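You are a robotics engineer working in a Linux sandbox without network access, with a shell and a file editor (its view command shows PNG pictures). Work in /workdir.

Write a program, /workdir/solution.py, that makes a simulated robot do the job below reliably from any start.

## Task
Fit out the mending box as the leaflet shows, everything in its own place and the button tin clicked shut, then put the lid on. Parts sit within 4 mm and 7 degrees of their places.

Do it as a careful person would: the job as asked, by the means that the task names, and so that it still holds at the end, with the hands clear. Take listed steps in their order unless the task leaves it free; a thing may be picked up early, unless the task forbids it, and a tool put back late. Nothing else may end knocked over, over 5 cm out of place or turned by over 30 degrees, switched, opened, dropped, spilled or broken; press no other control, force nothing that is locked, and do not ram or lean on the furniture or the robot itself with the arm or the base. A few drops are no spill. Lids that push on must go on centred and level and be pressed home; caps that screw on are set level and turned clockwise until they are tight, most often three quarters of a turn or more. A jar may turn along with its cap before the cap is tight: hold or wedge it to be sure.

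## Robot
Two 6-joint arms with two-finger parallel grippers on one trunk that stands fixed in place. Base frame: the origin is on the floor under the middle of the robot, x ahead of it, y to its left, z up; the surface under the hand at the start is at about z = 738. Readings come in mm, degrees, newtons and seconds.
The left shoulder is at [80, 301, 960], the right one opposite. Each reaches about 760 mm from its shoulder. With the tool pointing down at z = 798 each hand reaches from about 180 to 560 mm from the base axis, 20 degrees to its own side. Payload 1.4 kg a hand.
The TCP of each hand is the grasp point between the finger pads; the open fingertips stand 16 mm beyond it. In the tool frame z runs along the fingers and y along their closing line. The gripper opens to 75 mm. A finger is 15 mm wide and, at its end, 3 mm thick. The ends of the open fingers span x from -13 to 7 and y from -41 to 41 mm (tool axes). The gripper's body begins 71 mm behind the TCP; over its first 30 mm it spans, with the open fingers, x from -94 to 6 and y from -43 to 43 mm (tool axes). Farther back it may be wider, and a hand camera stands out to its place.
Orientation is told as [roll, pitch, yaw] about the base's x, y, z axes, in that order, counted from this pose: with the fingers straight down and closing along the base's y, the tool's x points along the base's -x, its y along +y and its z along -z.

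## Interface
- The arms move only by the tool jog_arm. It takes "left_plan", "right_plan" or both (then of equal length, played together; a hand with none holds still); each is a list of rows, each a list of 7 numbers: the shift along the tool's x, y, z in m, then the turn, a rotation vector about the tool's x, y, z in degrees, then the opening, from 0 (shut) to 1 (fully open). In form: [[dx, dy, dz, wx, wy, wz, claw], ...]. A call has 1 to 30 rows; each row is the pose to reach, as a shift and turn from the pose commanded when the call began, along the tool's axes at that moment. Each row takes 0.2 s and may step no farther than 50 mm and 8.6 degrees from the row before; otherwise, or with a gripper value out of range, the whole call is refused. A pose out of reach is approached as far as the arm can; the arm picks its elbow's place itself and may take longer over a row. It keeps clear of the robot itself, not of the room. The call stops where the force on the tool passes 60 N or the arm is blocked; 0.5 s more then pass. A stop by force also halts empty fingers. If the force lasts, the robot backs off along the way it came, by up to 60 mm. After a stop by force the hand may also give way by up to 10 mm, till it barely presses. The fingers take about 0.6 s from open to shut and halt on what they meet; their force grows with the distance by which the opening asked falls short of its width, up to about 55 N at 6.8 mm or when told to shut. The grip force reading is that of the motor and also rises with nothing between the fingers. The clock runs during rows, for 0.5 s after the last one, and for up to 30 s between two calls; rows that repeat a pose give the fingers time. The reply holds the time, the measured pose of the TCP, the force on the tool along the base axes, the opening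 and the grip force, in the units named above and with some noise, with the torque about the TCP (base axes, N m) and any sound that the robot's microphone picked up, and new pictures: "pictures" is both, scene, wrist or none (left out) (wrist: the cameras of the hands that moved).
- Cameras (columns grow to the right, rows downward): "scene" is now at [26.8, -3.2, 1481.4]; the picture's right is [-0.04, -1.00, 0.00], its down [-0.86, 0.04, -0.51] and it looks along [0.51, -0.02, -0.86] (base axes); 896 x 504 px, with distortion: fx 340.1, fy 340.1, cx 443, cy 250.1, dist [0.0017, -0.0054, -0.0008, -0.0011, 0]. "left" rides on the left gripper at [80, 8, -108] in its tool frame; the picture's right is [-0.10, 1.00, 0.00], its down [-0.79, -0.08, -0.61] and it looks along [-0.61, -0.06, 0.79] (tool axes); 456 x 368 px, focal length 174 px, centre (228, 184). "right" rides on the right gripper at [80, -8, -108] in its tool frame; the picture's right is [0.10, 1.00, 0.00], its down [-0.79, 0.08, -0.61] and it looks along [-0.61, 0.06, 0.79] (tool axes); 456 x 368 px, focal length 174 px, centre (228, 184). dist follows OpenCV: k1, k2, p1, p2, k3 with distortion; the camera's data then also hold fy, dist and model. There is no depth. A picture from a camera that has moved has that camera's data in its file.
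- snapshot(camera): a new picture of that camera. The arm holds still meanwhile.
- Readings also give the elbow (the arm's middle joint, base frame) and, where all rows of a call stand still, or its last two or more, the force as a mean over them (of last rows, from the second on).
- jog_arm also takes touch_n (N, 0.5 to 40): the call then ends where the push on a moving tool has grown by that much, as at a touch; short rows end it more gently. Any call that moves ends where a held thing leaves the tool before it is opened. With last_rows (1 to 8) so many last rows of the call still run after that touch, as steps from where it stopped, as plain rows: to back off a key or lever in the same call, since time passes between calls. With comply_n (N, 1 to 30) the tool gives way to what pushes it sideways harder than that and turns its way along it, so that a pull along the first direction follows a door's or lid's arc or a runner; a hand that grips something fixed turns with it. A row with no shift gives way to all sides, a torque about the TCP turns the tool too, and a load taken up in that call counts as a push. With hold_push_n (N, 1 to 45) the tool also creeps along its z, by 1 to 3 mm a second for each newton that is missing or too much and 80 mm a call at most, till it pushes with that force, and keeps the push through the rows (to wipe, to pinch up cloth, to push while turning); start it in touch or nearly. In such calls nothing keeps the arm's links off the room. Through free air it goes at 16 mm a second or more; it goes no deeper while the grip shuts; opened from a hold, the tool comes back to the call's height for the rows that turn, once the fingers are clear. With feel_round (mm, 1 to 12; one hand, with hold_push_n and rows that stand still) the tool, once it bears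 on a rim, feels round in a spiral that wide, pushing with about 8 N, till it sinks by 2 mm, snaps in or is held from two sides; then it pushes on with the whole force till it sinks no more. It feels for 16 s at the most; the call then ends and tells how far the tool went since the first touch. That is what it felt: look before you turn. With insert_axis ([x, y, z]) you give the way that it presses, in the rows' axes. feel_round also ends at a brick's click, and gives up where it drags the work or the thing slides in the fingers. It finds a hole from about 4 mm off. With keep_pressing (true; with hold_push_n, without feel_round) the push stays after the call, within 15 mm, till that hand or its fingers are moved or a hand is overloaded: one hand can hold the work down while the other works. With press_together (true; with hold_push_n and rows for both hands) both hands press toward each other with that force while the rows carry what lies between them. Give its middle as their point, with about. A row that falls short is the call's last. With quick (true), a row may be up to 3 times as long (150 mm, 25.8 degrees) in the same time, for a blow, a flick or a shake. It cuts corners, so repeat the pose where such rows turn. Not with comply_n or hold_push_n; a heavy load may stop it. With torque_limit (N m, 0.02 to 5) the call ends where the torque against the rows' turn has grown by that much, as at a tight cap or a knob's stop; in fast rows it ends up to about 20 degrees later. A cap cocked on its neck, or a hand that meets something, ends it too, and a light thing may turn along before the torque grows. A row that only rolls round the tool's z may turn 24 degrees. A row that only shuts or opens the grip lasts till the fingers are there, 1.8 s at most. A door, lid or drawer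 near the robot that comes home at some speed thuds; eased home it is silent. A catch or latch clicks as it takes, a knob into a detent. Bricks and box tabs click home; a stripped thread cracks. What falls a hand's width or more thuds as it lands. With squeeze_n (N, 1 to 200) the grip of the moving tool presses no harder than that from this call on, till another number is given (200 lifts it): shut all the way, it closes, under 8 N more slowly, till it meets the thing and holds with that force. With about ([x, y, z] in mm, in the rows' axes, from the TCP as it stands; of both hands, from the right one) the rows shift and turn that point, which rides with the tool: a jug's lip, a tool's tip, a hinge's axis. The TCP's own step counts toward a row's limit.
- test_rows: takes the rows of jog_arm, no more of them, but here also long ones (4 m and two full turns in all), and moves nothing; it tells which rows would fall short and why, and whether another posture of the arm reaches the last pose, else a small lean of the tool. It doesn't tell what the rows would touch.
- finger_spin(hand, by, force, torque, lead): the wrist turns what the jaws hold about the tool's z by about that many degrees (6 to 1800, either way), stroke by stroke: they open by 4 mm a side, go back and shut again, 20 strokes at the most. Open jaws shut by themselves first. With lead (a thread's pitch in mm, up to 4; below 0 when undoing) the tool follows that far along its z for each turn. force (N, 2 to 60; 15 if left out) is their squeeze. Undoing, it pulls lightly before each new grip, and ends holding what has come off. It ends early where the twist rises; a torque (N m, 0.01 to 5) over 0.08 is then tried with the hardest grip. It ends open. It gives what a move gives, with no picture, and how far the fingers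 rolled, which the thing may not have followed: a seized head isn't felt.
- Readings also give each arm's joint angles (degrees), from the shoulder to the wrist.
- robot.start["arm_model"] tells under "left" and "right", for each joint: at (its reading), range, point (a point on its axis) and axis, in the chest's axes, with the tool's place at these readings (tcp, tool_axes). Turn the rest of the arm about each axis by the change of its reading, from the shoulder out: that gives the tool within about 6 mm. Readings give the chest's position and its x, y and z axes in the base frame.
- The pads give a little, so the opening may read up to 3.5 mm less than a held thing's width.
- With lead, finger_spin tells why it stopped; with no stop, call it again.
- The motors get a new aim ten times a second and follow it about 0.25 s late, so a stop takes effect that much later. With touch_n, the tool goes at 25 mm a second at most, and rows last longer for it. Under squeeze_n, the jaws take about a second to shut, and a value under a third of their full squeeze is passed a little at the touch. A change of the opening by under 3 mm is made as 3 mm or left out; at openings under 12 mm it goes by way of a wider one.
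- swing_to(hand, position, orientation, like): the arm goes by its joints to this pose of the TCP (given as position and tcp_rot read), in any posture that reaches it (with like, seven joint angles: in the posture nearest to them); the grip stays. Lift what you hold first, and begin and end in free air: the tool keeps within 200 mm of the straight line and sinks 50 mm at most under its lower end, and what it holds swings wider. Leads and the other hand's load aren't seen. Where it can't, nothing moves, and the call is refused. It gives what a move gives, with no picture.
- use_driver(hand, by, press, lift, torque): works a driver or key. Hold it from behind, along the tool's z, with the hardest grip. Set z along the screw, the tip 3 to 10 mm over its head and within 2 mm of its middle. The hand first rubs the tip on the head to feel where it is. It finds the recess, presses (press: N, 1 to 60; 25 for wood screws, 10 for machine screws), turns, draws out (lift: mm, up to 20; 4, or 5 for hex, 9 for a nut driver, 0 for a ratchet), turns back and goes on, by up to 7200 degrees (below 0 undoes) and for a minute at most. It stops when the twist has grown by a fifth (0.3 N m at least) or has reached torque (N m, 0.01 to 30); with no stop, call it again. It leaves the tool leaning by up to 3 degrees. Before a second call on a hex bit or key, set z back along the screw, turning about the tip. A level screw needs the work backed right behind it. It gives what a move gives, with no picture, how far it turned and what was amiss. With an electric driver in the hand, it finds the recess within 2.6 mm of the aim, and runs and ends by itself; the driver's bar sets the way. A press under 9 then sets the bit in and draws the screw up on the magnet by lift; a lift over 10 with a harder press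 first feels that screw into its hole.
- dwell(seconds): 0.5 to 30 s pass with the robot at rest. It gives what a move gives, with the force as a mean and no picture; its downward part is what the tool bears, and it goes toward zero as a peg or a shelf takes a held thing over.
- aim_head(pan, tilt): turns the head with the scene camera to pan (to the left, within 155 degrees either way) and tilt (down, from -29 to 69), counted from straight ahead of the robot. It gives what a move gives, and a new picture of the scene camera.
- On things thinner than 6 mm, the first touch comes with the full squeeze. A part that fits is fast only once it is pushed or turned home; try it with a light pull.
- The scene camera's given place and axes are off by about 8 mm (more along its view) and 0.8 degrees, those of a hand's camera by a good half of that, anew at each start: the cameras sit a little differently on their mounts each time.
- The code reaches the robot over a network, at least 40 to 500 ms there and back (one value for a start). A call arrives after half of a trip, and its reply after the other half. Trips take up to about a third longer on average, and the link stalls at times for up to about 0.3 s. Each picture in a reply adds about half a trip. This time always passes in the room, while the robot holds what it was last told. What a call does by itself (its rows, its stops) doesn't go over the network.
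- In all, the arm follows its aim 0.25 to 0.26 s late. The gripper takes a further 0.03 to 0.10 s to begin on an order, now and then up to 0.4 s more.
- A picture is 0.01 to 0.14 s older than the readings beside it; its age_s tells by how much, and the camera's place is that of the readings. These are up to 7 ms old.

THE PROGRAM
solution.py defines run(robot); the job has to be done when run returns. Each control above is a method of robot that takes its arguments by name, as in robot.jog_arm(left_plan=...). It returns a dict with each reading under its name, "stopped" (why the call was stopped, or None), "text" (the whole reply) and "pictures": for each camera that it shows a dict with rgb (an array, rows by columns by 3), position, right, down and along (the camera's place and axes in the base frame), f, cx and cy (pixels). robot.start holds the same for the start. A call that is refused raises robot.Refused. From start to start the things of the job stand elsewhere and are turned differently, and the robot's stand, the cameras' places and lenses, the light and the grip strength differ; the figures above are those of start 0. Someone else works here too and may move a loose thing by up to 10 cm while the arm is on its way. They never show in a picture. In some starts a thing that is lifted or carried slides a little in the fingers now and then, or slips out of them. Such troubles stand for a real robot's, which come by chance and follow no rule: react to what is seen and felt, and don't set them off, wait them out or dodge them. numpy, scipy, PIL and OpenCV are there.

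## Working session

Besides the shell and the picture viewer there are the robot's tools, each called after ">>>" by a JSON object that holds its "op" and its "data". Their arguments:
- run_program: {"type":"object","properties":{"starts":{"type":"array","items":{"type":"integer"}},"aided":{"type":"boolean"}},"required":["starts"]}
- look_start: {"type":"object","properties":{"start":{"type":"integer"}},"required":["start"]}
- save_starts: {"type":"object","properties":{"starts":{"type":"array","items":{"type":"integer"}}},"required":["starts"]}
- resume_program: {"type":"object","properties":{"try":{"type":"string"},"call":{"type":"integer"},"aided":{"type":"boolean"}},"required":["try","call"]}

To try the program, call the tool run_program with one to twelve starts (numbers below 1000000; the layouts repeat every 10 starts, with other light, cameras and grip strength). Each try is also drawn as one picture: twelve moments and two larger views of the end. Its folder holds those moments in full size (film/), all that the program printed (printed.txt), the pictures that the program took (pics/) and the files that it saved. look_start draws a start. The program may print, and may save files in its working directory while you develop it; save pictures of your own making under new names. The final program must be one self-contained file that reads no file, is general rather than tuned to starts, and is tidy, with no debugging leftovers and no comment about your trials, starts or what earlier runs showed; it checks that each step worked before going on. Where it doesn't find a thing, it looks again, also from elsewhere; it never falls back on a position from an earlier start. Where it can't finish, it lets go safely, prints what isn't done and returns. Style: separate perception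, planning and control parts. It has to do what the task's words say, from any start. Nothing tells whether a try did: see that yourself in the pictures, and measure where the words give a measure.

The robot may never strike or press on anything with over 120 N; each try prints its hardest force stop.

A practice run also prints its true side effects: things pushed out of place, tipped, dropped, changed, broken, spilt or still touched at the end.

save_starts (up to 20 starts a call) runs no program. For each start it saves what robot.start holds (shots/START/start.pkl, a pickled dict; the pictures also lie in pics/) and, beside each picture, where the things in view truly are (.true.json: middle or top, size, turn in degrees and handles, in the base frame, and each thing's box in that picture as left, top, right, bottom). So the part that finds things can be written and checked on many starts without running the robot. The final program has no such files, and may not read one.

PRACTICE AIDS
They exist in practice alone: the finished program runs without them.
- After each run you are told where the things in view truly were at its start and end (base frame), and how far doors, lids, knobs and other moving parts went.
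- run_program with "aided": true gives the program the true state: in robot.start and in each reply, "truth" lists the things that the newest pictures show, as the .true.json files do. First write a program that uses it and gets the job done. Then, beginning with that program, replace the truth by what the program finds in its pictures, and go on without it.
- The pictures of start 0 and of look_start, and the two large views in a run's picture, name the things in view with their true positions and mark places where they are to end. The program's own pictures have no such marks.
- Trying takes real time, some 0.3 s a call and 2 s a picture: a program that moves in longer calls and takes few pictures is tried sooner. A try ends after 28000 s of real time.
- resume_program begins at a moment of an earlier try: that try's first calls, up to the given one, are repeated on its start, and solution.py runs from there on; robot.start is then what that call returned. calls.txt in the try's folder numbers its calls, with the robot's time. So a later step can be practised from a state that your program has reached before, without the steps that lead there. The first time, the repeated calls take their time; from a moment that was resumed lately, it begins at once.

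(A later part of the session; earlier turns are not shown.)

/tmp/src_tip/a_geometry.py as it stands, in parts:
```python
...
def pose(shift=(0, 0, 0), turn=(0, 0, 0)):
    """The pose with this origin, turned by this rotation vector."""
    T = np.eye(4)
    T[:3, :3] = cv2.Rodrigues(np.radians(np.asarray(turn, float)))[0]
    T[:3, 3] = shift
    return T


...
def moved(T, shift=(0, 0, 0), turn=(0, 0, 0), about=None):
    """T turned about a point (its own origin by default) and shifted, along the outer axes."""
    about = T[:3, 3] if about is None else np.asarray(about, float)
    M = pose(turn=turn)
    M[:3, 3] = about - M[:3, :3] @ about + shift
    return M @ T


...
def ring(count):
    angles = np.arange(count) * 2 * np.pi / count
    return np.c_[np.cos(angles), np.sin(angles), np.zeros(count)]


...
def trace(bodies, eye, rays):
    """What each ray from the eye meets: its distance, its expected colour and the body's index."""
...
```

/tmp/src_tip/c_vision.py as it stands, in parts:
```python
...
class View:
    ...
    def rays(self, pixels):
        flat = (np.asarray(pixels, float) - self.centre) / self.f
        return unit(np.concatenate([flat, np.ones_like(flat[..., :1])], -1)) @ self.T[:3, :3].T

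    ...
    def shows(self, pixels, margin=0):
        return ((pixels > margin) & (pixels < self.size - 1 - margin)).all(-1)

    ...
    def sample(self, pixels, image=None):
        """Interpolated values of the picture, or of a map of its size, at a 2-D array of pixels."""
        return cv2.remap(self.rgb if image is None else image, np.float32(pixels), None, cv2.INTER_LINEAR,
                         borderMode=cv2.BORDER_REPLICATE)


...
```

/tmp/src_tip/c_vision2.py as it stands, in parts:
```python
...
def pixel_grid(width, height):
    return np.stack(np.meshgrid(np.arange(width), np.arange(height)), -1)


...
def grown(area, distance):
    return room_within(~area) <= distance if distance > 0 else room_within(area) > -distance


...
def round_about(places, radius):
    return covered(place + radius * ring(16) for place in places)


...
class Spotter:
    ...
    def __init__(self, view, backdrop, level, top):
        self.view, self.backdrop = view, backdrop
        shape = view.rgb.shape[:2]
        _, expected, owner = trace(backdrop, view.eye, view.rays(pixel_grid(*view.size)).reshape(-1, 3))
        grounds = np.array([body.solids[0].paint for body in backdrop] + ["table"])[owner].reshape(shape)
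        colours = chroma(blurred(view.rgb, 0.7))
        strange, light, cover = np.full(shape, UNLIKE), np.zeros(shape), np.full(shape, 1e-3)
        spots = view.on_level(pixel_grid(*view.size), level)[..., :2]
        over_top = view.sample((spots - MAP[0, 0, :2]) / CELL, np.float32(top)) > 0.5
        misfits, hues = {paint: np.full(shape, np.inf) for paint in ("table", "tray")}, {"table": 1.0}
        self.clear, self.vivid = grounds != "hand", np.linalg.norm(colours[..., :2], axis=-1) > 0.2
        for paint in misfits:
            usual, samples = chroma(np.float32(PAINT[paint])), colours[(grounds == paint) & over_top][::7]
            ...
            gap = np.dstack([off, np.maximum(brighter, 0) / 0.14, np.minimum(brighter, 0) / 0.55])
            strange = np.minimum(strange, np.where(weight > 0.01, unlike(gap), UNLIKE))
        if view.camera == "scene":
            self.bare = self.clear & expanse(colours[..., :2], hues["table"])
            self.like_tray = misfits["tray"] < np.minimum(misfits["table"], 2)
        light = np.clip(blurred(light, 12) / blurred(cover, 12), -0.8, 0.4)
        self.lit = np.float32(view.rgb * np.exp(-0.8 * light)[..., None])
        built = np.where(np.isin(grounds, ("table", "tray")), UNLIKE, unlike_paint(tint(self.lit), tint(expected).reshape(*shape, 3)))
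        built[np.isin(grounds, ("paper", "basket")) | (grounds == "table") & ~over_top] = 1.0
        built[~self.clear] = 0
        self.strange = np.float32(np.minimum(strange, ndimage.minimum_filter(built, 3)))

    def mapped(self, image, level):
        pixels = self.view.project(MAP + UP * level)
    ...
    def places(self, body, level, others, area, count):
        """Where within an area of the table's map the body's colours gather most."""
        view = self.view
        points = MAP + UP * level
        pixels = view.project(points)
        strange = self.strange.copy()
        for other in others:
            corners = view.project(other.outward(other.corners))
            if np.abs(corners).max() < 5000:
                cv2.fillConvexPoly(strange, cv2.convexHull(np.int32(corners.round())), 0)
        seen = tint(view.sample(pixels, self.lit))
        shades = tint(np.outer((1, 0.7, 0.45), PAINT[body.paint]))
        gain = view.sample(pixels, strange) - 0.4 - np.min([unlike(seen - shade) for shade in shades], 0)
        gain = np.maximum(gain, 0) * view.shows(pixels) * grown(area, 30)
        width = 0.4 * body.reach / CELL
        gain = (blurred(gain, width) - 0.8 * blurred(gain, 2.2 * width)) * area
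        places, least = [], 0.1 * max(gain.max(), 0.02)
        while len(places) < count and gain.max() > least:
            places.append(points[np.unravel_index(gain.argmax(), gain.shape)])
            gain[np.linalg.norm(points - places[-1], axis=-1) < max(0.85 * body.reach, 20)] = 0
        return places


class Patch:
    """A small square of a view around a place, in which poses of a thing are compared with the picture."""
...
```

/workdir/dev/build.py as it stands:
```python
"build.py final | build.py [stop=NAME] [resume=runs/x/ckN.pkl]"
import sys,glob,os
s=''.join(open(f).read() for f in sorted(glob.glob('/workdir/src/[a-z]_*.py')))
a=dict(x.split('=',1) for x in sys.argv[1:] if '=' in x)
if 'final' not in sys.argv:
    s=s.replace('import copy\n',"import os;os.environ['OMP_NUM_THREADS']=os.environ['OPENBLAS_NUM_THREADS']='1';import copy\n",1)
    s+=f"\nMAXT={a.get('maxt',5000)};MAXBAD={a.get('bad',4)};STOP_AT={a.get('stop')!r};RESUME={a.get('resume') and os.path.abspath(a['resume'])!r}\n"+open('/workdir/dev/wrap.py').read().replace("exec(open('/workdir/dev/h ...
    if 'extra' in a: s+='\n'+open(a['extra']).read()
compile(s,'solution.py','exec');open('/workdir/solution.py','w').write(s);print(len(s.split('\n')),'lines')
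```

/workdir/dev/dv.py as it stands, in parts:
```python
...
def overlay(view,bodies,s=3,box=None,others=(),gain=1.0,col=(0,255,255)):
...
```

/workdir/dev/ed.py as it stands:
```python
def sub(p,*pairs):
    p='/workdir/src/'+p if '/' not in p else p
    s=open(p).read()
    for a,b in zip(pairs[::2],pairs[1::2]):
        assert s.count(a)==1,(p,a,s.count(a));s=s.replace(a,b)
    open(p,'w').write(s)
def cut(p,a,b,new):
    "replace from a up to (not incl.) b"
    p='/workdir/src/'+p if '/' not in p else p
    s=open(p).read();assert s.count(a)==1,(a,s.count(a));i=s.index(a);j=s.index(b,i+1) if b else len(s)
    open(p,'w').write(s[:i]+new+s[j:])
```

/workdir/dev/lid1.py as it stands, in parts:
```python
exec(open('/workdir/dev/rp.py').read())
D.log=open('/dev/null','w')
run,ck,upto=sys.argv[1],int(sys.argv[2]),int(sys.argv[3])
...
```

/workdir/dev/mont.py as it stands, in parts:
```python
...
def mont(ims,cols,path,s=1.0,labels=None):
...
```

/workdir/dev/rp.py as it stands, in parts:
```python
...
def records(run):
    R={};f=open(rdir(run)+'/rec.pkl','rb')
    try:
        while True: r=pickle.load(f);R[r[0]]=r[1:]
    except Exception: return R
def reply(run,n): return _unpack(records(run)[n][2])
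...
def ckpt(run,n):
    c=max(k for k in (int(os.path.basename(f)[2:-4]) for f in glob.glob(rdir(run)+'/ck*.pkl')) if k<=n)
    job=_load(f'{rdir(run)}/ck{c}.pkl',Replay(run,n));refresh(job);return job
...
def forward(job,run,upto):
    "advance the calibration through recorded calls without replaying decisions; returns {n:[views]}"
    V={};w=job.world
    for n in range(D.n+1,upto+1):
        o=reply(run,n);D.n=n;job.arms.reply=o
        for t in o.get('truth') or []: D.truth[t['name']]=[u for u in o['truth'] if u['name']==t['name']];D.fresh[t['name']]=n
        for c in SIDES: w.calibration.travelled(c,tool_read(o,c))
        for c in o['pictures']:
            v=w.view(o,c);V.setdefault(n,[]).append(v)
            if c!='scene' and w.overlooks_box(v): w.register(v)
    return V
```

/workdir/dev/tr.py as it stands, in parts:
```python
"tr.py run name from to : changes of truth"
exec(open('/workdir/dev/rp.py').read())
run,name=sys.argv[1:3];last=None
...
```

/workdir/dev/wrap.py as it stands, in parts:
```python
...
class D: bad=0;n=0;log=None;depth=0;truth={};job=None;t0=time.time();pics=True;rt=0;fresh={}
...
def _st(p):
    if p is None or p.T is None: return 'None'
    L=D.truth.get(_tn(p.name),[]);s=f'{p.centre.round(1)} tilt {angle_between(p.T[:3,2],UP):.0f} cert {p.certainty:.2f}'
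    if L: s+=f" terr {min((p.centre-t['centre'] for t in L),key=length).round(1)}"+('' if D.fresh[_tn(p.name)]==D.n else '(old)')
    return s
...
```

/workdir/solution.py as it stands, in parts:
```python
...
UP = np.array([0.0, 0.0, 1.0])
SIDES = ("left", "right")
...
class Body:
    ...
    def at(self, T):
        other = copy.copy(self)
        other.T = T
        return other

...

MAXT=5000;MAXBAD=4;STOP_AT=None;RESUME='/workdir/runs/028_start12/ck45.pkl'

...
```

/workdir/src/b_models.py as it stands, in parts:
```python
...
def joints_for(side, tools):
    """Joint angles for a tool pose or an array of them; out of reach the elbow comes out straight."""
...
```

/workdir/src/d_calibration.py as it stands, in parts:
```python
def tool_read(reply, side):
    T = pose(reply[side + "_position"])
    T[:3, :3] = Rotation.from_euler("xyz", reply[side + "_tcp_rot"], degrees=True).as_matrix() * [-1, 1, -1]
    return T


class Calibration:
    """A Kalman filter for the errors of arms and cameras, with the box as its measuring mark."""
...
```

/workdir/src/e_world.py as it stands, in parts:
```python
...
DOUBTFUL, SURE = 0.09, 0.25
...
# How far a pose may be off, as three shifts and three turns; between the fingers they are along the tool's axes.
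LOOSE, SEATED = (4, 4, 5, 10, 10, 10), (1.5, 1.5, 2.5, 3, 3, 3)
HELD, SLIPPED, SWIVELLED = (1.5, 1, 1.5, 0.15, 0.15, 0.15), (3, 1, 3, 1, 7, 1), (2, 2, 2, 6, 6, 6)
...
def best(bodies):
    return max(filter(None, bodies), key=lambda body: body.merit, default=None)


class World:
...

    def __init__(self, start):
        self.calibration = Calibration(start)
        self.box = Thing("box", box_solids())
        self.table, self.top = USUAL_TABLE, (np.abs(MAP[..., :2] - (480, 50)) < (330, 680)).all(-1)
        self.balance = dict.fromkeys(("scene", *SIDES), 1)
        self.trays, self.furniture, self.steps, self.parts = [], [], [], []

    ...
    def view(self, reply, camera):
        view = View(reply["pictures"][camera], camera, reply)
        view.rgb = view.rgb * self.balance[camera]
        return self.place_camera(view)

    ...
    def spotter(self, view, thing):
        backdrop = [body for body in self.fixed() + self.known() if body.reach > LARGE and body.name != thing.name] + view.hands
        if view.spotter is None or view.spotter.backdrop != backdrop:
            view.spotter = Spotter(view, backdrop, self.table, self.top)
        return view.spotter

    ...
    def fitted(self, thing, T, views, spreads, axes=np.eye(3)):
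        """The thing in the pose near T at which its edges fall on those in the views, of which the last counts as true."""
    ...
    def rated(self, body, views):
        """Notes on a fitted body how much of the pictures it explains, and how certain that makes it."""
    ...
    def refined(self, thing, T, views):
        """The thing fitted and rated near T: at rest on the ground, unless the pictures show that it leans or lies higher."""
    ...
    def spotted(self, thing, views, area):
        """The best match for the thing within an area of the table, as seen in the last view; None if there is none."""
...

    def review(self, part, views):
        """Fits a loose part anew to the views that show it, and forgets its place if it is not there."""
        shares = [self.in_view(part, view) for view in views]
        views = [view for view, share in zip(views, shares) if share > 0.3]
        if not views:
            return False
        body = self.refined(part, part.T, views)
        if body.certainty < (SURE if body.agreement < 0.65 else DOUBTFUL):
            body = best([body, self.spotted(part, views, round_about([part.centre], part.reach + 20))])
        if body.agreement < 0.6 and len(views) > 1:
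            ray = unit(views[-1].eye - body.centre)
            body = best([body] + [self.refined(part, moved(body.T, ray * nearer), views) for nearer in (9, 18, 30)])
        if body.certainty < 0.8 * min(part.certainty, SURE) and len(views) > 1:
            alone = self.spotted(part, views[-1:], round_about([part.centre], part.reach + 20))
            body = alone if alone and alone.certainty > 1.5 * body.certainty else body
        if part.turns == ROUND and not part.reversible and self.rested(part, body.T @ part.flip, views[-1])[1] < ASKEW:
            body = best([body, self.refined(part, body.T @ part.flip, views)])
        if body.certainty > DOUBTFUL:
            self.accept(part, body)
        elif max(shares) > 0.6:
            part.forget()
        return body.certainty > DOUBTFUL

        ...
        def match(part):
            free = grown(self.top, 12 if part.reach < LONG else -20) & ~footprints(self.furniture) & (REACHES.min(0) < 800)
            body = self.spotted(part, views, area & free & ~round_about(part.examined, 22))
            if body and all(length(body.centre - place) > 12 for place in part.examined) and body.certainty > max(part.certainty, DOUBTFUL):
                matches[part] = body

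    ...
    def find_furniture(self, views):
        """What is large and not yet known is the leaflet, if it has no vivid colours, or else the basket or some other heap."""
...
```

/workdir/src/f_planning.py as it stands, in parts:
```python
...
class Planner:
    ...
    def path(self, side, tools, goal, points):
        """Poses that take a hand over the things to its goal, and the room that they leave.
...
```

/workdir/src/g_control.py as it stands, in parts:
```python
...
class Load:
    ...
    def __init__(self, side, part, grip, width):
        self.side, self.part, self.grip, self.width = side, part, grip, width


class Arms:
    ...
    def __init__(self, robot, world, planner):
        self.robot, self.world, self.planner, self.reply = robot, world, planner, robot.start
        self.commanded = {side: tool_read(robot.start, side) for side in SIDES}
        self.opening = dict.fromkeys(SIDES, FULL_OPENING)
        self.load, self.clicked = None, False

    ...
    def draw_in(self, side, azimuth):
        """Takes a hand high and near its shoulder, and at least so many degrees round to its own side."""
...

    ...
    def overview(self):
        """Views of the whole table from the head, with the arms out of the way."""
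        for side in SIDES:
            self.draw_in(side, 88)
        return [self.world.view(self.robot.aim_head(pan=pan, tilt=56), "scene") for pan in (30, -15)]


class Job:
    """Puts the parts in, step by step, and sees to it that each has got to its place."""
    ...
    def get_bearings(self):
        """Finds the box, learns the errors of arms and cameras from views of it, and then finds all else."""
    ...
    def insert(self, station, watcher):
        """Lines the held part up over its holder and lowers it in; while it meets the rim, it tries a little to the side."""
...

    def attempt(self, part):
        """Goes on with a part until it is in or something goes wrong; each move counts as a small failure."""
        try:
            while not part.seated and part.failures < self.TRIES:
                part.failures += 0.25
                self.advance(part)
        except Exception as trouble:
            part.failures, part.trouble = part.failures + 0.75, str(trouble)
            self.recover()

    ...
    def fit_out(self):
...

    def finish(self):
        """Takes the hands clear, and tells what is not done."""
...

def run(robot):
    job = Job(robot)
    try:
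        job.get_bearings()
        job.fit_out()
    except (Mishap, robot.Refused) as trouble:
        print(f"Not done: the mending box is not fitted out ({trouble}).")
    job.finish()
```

View /workdir/v/m.png

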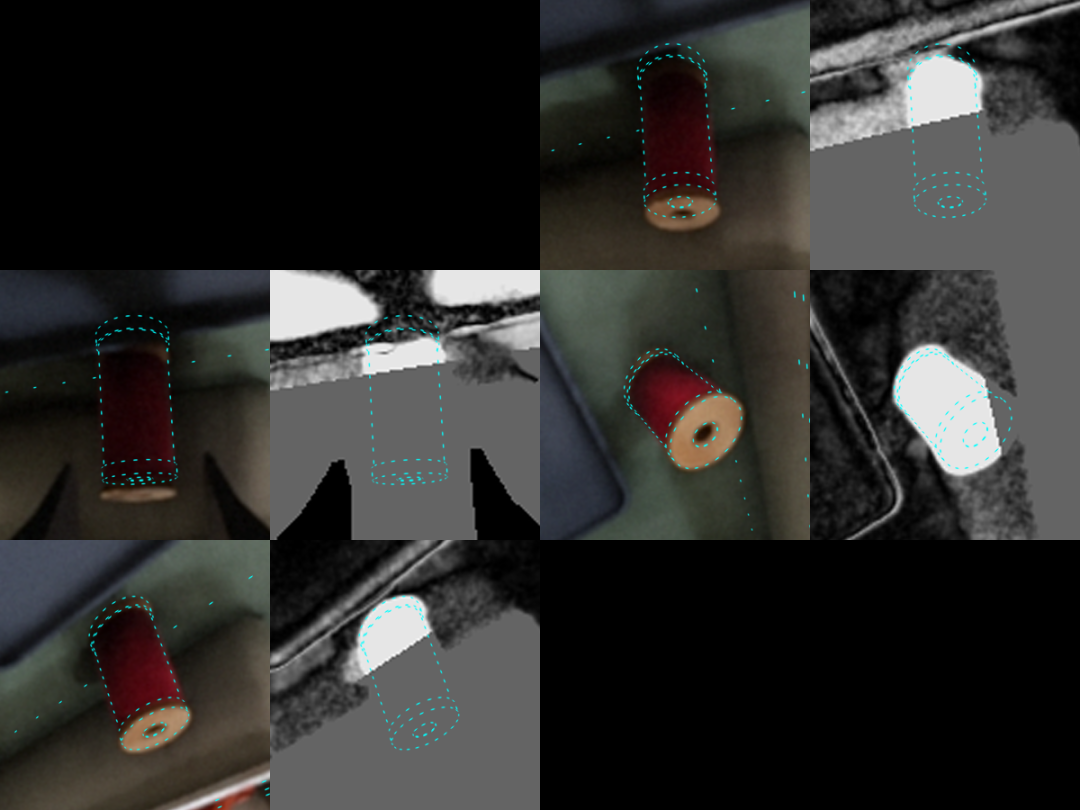

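```bash
cd /workdir && python - <<'E'
import sys;sys.path.insert(0,'dev')
from ed import *
sub('c_vision2.py','''        _, expected, owner = trace(backdrop, view.eye, view.rays(pixel_grid(*view.size)).reshape(-1, 3))
''','''        depth, expected, owner = trace(backdrop, view.eye, view.rays(pixel_grid(*view.size)).reshape(-1, 3))
''','''        built[np.isin(grounds, ("paper", "basket")) | (grounds == "table") & ~over_top] = 1.0
''','''        built[(grounds == "table") & ~over_top] = 1.0
        built[grounds == "paper"] *= 0.75
''','''        self.strange = np.float32(np.minimum(strange, ndimage.minimum_filter(built, 3)))
''','''        self.strange = np.float32(np.minimum(strange, ndimage.minimum_filter(built, 3)))
        self.screen = np.float32(np.where(np.isin(grounds, ("paper", "basket")), depth.reshape(shape), 1e4))
''','''        gain = np.maximum(gain, 0) * view.shows(pixels) * grown(area, 30)
''','''        unscreened = view.sample(pixels, self.screen) > np.linalg.norm(points - view.eye, axis=-1)
        gain = np.maximum(gain, 0) * view.shows(pixels) * grown(area, 30) * unscreened
''')
E
cat > /tmp/a.py <<'E'
exec(open('/workdir/dev/rp.py').read())
D.log=open('/dev/null','w')
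run='028_start14';job=ckpt(run,252);w=job.world;p={p.name:p for p in w.parts}['red reel']
ov=[w.view(reply(run,n),'scene') for n in range(1,12) if 'scene' in records(run)[n][2]['pictures']]
w.furniture=[];w.find_furniture(ov)
V=forward(job,run,436);print([n for n in V if n<290])
for ns in ((254,),(254,275),(254,284),(433,),(433,435),(275,),(284,),(435,)):
    vs=[V[n][-1] for n in ns];p.T=pose((389.5,687,w.table));p.certainty=.3
    r=w.review(p,vs);print(ns,r,_st(p))
run='028_start12';job=ckpt(run,409);w=job.world;p={p.name:p for p in w.parts}['blue reel'];T0=p.T
V=forward(job,run,471);print([n for n in V])
ks=list(V)
for n in ks:
    vs=[V[k][-1] for k in sorted({ks[0],n})];p.T=T0;p.certainty=.3
    r=w.review(p,vs);print(n,r,_st(p),joints_for('right',tool_read(vs[-1].reply,'right'))[2].round())
    if n==ks[0]: T0=p.T
E
python /tmp/a.py
```

```text
[255, 257, 263, 264, 266, 268, 270, 273, 275, 284, 286, 288]Traceback (most recent call last):
  File "/tmp/a.py", line 8, in <module>
    vs=[V[n][-1] for n in ns];p.T=pose((389.5,687,w.table));p.certainty=.3
        ~^^^
KeyError: 254
```

```bash
cd /workdir && sed -i 's/(254,)/(270,)/; s/(254,/(270,/g' /tmp/a.py && python /tmp/a.py | sed -E 's/ +/ /g'
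```

```text
[255, 257, 263, 264, 266, 268, 270, 273, 275, 284, 286, 288]
(270,) True [390. 691.9 778.5] tilt 0 cert 0.34 terr [3. 7.9 2.5]
(270, 275) True [388.8 692.6 779. ] tilt 0 cert 0.34 terr [1.8 8.6 3. ]
(270, 284) True [389.5 687.4 782.8] tilt 4 cert 0.24 terr [2.5 3.4 6.8]
(433,) True [390.9 688.6 778.5] tilt 0 cert 0.36 terr [3.9 4.6 2.5]
(433, 435) True [388.3 689.9 779.2] tilt 0 cert 0.38 terr [1.3 5.9 3.2]
(275,) True [388.2 695.2 777.9] tilt 0 cert 0.29 terr [ 1.2 11.2 1.9]
(284,) False None
(435,) True [388.2 691.4 778. ] tilt 0 cert 0.38 terr [1.2 7.4 2. ]
[412, 416, 418, 420, 422, 424, 426, 428, 430, 433, 435, 445, 450, 455, 458, 460, 462, 470]
412 True [683.5 -19.2 763.9] tilt 0 cert 0.48 terr [ 5.5 -1.2 -0.1] 63.0
416 True [688.6 -42. 767.2] tilt 0 cert 0.31 terr [ 10.6 -24. 3.2] 27.0
418 True [683.7 -19.1 764.4] tilt 0 cert 0.60 terr [ 5.7 -1.1 0.4] 63.0
420 True [683.9 -18.6 764.2] tilt 0 cert 0.54 terr [ 5.9 -0.6 0.2] 48.0
422 True [682.9 -18.2 764. ] tilt 0 cert 0.53 terr [ 4.9 -0.2 0. ] 65.0
424 True [688.1 -38.2 767. ] tilt 0 cert 0.32 terr [ 10.1 -20.2 3. ] 31.0
426 True [683.8 -18.9 764.7] tilt 0 cert 0.58 terr [ 5.8 -0.9 0.7] 63.0
428 True [683.6 -19. 764.5] tilt 0 cert 0.57 terr [ 5.6 -1. 0.5] 62.0
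430 True [684.9 -19.5 764.8] tilt 0 cert 0.58 terr [ 6.9 -1.5 0.8] 46.0
433 True [684.3 -22.7 764.4] tilt 0 cert 0.41 terr [ 6.3 -4.7 0.4] 43.0
435 True [688.3 -41. 767.6] tilt 0 cert 0.32 terr [ 10.3 -23. 3.6] 28.0
445 False None 27.0
450 True [682.4 -15.9 764.8] tilt 0 cert 0.49 terr [4.4 2.1 0.8] 101.0
455 True [679.8 -18.1 764.7] tilt 0 cert 0.55 terr [ 1.8 -0.1 0.7] 50.0
458 True [682.1 -23.5 764.5] tilt 0 cert 0.42 terr [ 4.1 -5.5 0.5] 42.0
460 True [680.1 -18. 763.7] tilt 0 cert 0.47 terr [ 2.1 0. -0.3] 51.0
462 True [684.4 -37.9 767.3] tilt 0 cert 0.31 terr [ 6.4 -19.9 3.3] 30.0
470 False None 29.0
```

```bash
cd /workdir && python - <<'E'
import sys;sys.path.insert(0,'dev')
from ed import *
sub('e_world.py','''        if body.certainty < 0.8 * min(part.certainty, SURE) and len(views) > 1:
            alone = self.spotted(part, views[-1:], round_about([part.centre], part.reach + 20))
            body = alone if alone and alone.certainty > 1.5 * body.certainty else body
''','''        if body.certainty < 0.8 * min(part.certainty, SURE):
            alone = self.displaced(part, views[-1])
            body = alone if alone.certainty > 1.5 * body.certainty else body
''','''    def review(self, part, views):''','''    def displaced(self, part, view):
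        """The best match near a part's pose in one view, whose camera may stand off from where it is thought to be."""
        shifts = np.vstack([0 * UP, 7 * ring(6)]) @ view.T[:3, :3].T
        bodies = [self.fitted(part, moved(part.T, shift), [view], SHIFTED) for shift in shifts]
        near = self.rated(max(bodies, key=lambda body: body.support), [view])
        return best([near, self.spotted(part, [view], round_about([part.centre], part.reach + 20))])

    def review(self, part, views):''','''LOOSE, SEATED = (4, 4, 5, 10, 10, 10), (1.5, 1.5, 2.5, 3, 3, 3)''','''LOOSE, SHIFTED, SEATED = (4, 4, 5, 10, 10, 10), (3, 3, 3, 0.3, 0.3, 1), (1.5, 1.5, 2.5, 3, 3, 3)''')
E
cat > /tmp/a.py <<'E'
exec(open('/workdir/dev/rp.py').read())
D.log=open('/dev/null','w')
run='028_start14';job=ckpt(run,252);w=job.world;p={p.name:p for p in w.parts}['red reel']
ov=[w.view(reply(run,n),'scene') for n in range(1,12) if 'scene' in records(run)[n][2]['pictures']]
w.furniture=[];w.find_furniture(ov)
V=forward(job,run,290)
for ns in ((275,),(284,)):
    vs=[V[n][-1] for n in ns];p.T=pose((389.5,687,w.table));p.certainty=.3
    r=w.review(p,vs);print(ns,r,_st(p))
run='028_start12';job=ckpt(run,409);w=job.world;p={p.name:p for p in w.parts}['blue reel'];T0=p.T
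V=forward(job,run,471);ims=[]
for a,b,c in ((428,435,445),(460,462,470)):
  p.T=T0;p.certainty=.3
  for n in (a,b,c):
    vs=[V[k][-1] for k in sorted({a,n})];T1=p.T
    r=w.review(p,vs);print(n,r,_st(p));ims.append(overlay(vs[-1],[p.at(T1 if p.T is None else p.T),w.box],1.2))
mont(ims[1:3],2,'/workdir/v/m.png',1)
E
python /tmp/a.py | sed -E 's/ +/ /g'
```

```text
(275,) True [388.2 695.2 777.9] tilt 0 cert 0.29 terr [ 1.2 11.2 1.9]
(284,) True [389.8 686.6 782.9] tilt 0 cert 0.21 terr [2.8 2.6 6.9]
428 True [683.5 -19.1 764.8] tilt 0 cert 0.58 terr [ 5.5 -1.1 0.8]
435 True [688.3 -41. 767.6] tilt 0 cert 0.32 terr [ 10.3 -23. 3.6]
445 False None
460 True [679.6 -18.1 764.1] tilt 0 cert 0.50 terr [ 1.6 -0.1 0.1]
462 True [684.4 -37.9 767.3] tilt 0 cert 0.31 terr [ 6.4 -19.9 3.3]
470 False None
```

View /workdir/v/m.png

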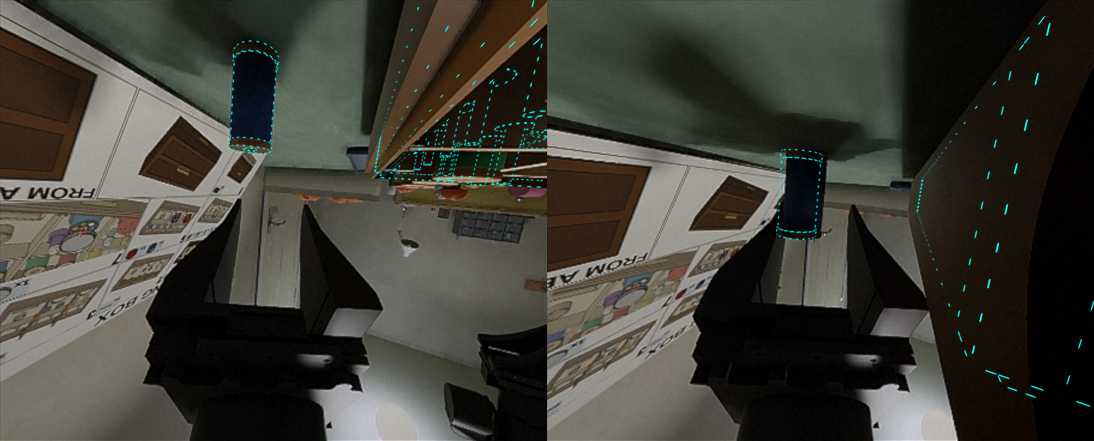

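```bash
cd /workdir && python - <<'E'
import sys;sys.path.insert(0,'dev')
from ed import *
sub('e_world.py','''        body = self.refined(part, part.T, views)
        if body.certainty < (SURE''','''        body = self.refined(part, part.T, views)
        print('   first',body.agreement,body.certainty)
        if body.certainty < (SURE''','''            alone = self.displaced(part, views[-1])
''','''            alone = self.displaced(part, views[-1])
            print('   alone',alone.agreement,alone.certainty,alone.centre-part.centre,Patch(self.spotter(views[-1], alone), alone, alone.centre, [], 0).match(alone.T)[:2])
''')
E
python /tmp/a.py | sed -E 's/ +/ /g; s/([0-9]\.[0-9]{2})[0-9]+/\1/g; s/np.float64//g' | tail -16;  sed -i "/print('   /d" src/e_world.py
```

```text
 first 0.83 0.58
428 True [683.5 -19.1 764.8] tilt 0 cert 0.58 terr [ 5.5 -1.1 0.8]
 first 0.44 0.01
 alone 0.84 0.31 [ 4.8 -21.9 2.9] ((428.17), (1211.46))
435 True [688.3 -41. 767.6] tilt 0 cert 0.32 terr [ 10.3 -23. 3.6]
 first 0.23 -0.16
 alone 0.64 -0.05 [-4.1 -0.3 -0.6] ((-87.07), (1211.46))
445 False None
 first 0.75 0.49
460 True [679.6 -18.1 764.1] tilt 0 cert 0.50 terr [ 1.6 -0.1 0.1]
 first 0.42 0.00
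 alone 0.80 0.31 [ 4.8 -19.8 3.2] ((437.70), (1218.12))
462 True [684.4 -37.9 767.3] tilt 0 cert 0.31 terr [ 6.4 -19.9 3.3]
 first 0.35 -0.24
 alone 0.66 0.06 [-0.7 -2.3 -0.7] ((112.83), (1204.80))
470 False None
```

```bash
cd /workdir && python - <<'E'
import sys;sys.path.insert(0,'dev')
from ed import *
sub('e_world.py','''        """The best match near a part's pose in one view, whose camera may stand off from where it is thought to be."""
''','''        """The best match near a part's pose in one view, whose camera may stand off from where it is thought to be.

        Against a strange backdrop, its edges alone are enough to confirm a part that was known to be there.
        """
''','''        return best([near, self.spotted(part, [view], round_about([part.centre], part.reach + 20))])
''','''        near.certainty = max(near.certainty, min(0.9 * part.certainty, near.agreement - 0.45, 0.75 * SURE))
        far = self.spotted(part, [view], round_about([part.centre], part.reach + 20))
        return far if far and far.certainty > near.certainty else near
''','''    def __init__(self, start):
        self.calibration = Calibration(start)
''','''    def __init__(self, start):
        self.start_afresh(start)

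    def start_afresh(self, start):
        self.calibration = Calibration(start)
''')
cut('g_control.py','def run(robot):',None,'''def run(robot):
    job = Job(robot)
    if job.prepare():
        job.fit_out()
    job.finish()
''')
sub('g_control.py','''    def attempt(self, part):
''','''    def prepare(self):
        """Gets its bearings, from the beginning again if that fails; returns whether it has them."""
        for _ in range(3):
            try:
                self.get_bearings()
                return True
            except Exception as trouble:
                reason = str(trouble)
                self.world.start_afresh(self.arms.robot.start)
        print(f"Not done: nothing is put into the mending box ({reason}).")
        return False

    def attempt(self, part):
''','''        for side in SIDES:
            self.arms.draw_in(side, 30)
''','''        for side in SIDES:
            with contextlib.suppress(Exception):
                self.arms.draw_in(side, 30)
''')
E
python /tmp/a.py | sed -E 's/ +/ /g' | tail -4; python dev/build.py bad=7 maxt=7000
```

```text
445 True [684.2 -41.3 767.1] tilt 0 cert 0.19 terr [ 6.2 -23.3 3.1]
460 True [679.6 -18.1 764.1] tilt 0 cert 0.50 terr [ 1.6 -0.1 0.1]
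462 True [684.4 -37.9 767.3] tilt 0 cert 0.31 terr [ 6.4 -19.9 3.3]
470 True [683.7 -40.3 766.5] tilt 0 cert 0.19 terr [ 5.7 -22.3 2.5]
2743 lines
```

```bash
cd /workdir && ls && wc -l src/*.py && head -c 600 solution.py
```

```text
crop.py
dev
pics
runs
shots
solution.py
src
start0
v
   338 src/a_geometry.py
   314 src/b_models.py
   201 src/c_vision.py
   226 src/c_vision2.py
   150 src/d_calibration.py
   510 src/e_world.py
   306 src/f_planning.py
   580 src/g_control.py
  2625 total
"""Fits out the mending box as its leaflet shows and puts the lid on.

The file has five parts: geometry, models of the things, perception, planning and control.
Lengths are in mm and angles in degrees; poses are 4 x 4 matrices in the base frame.
"""
import contextlib
import os;os.environ['OMP_NUM_THREADS']=os.environ['OPENBLAS_NUM_THREADS']='1';import copy
import functools
import itertools

import cv2
import numpy as np
from scipy import ndimage
from scipy.spatial import ConvexHull
from scipy.spatial.transform import Rotation

# ================================================================
```

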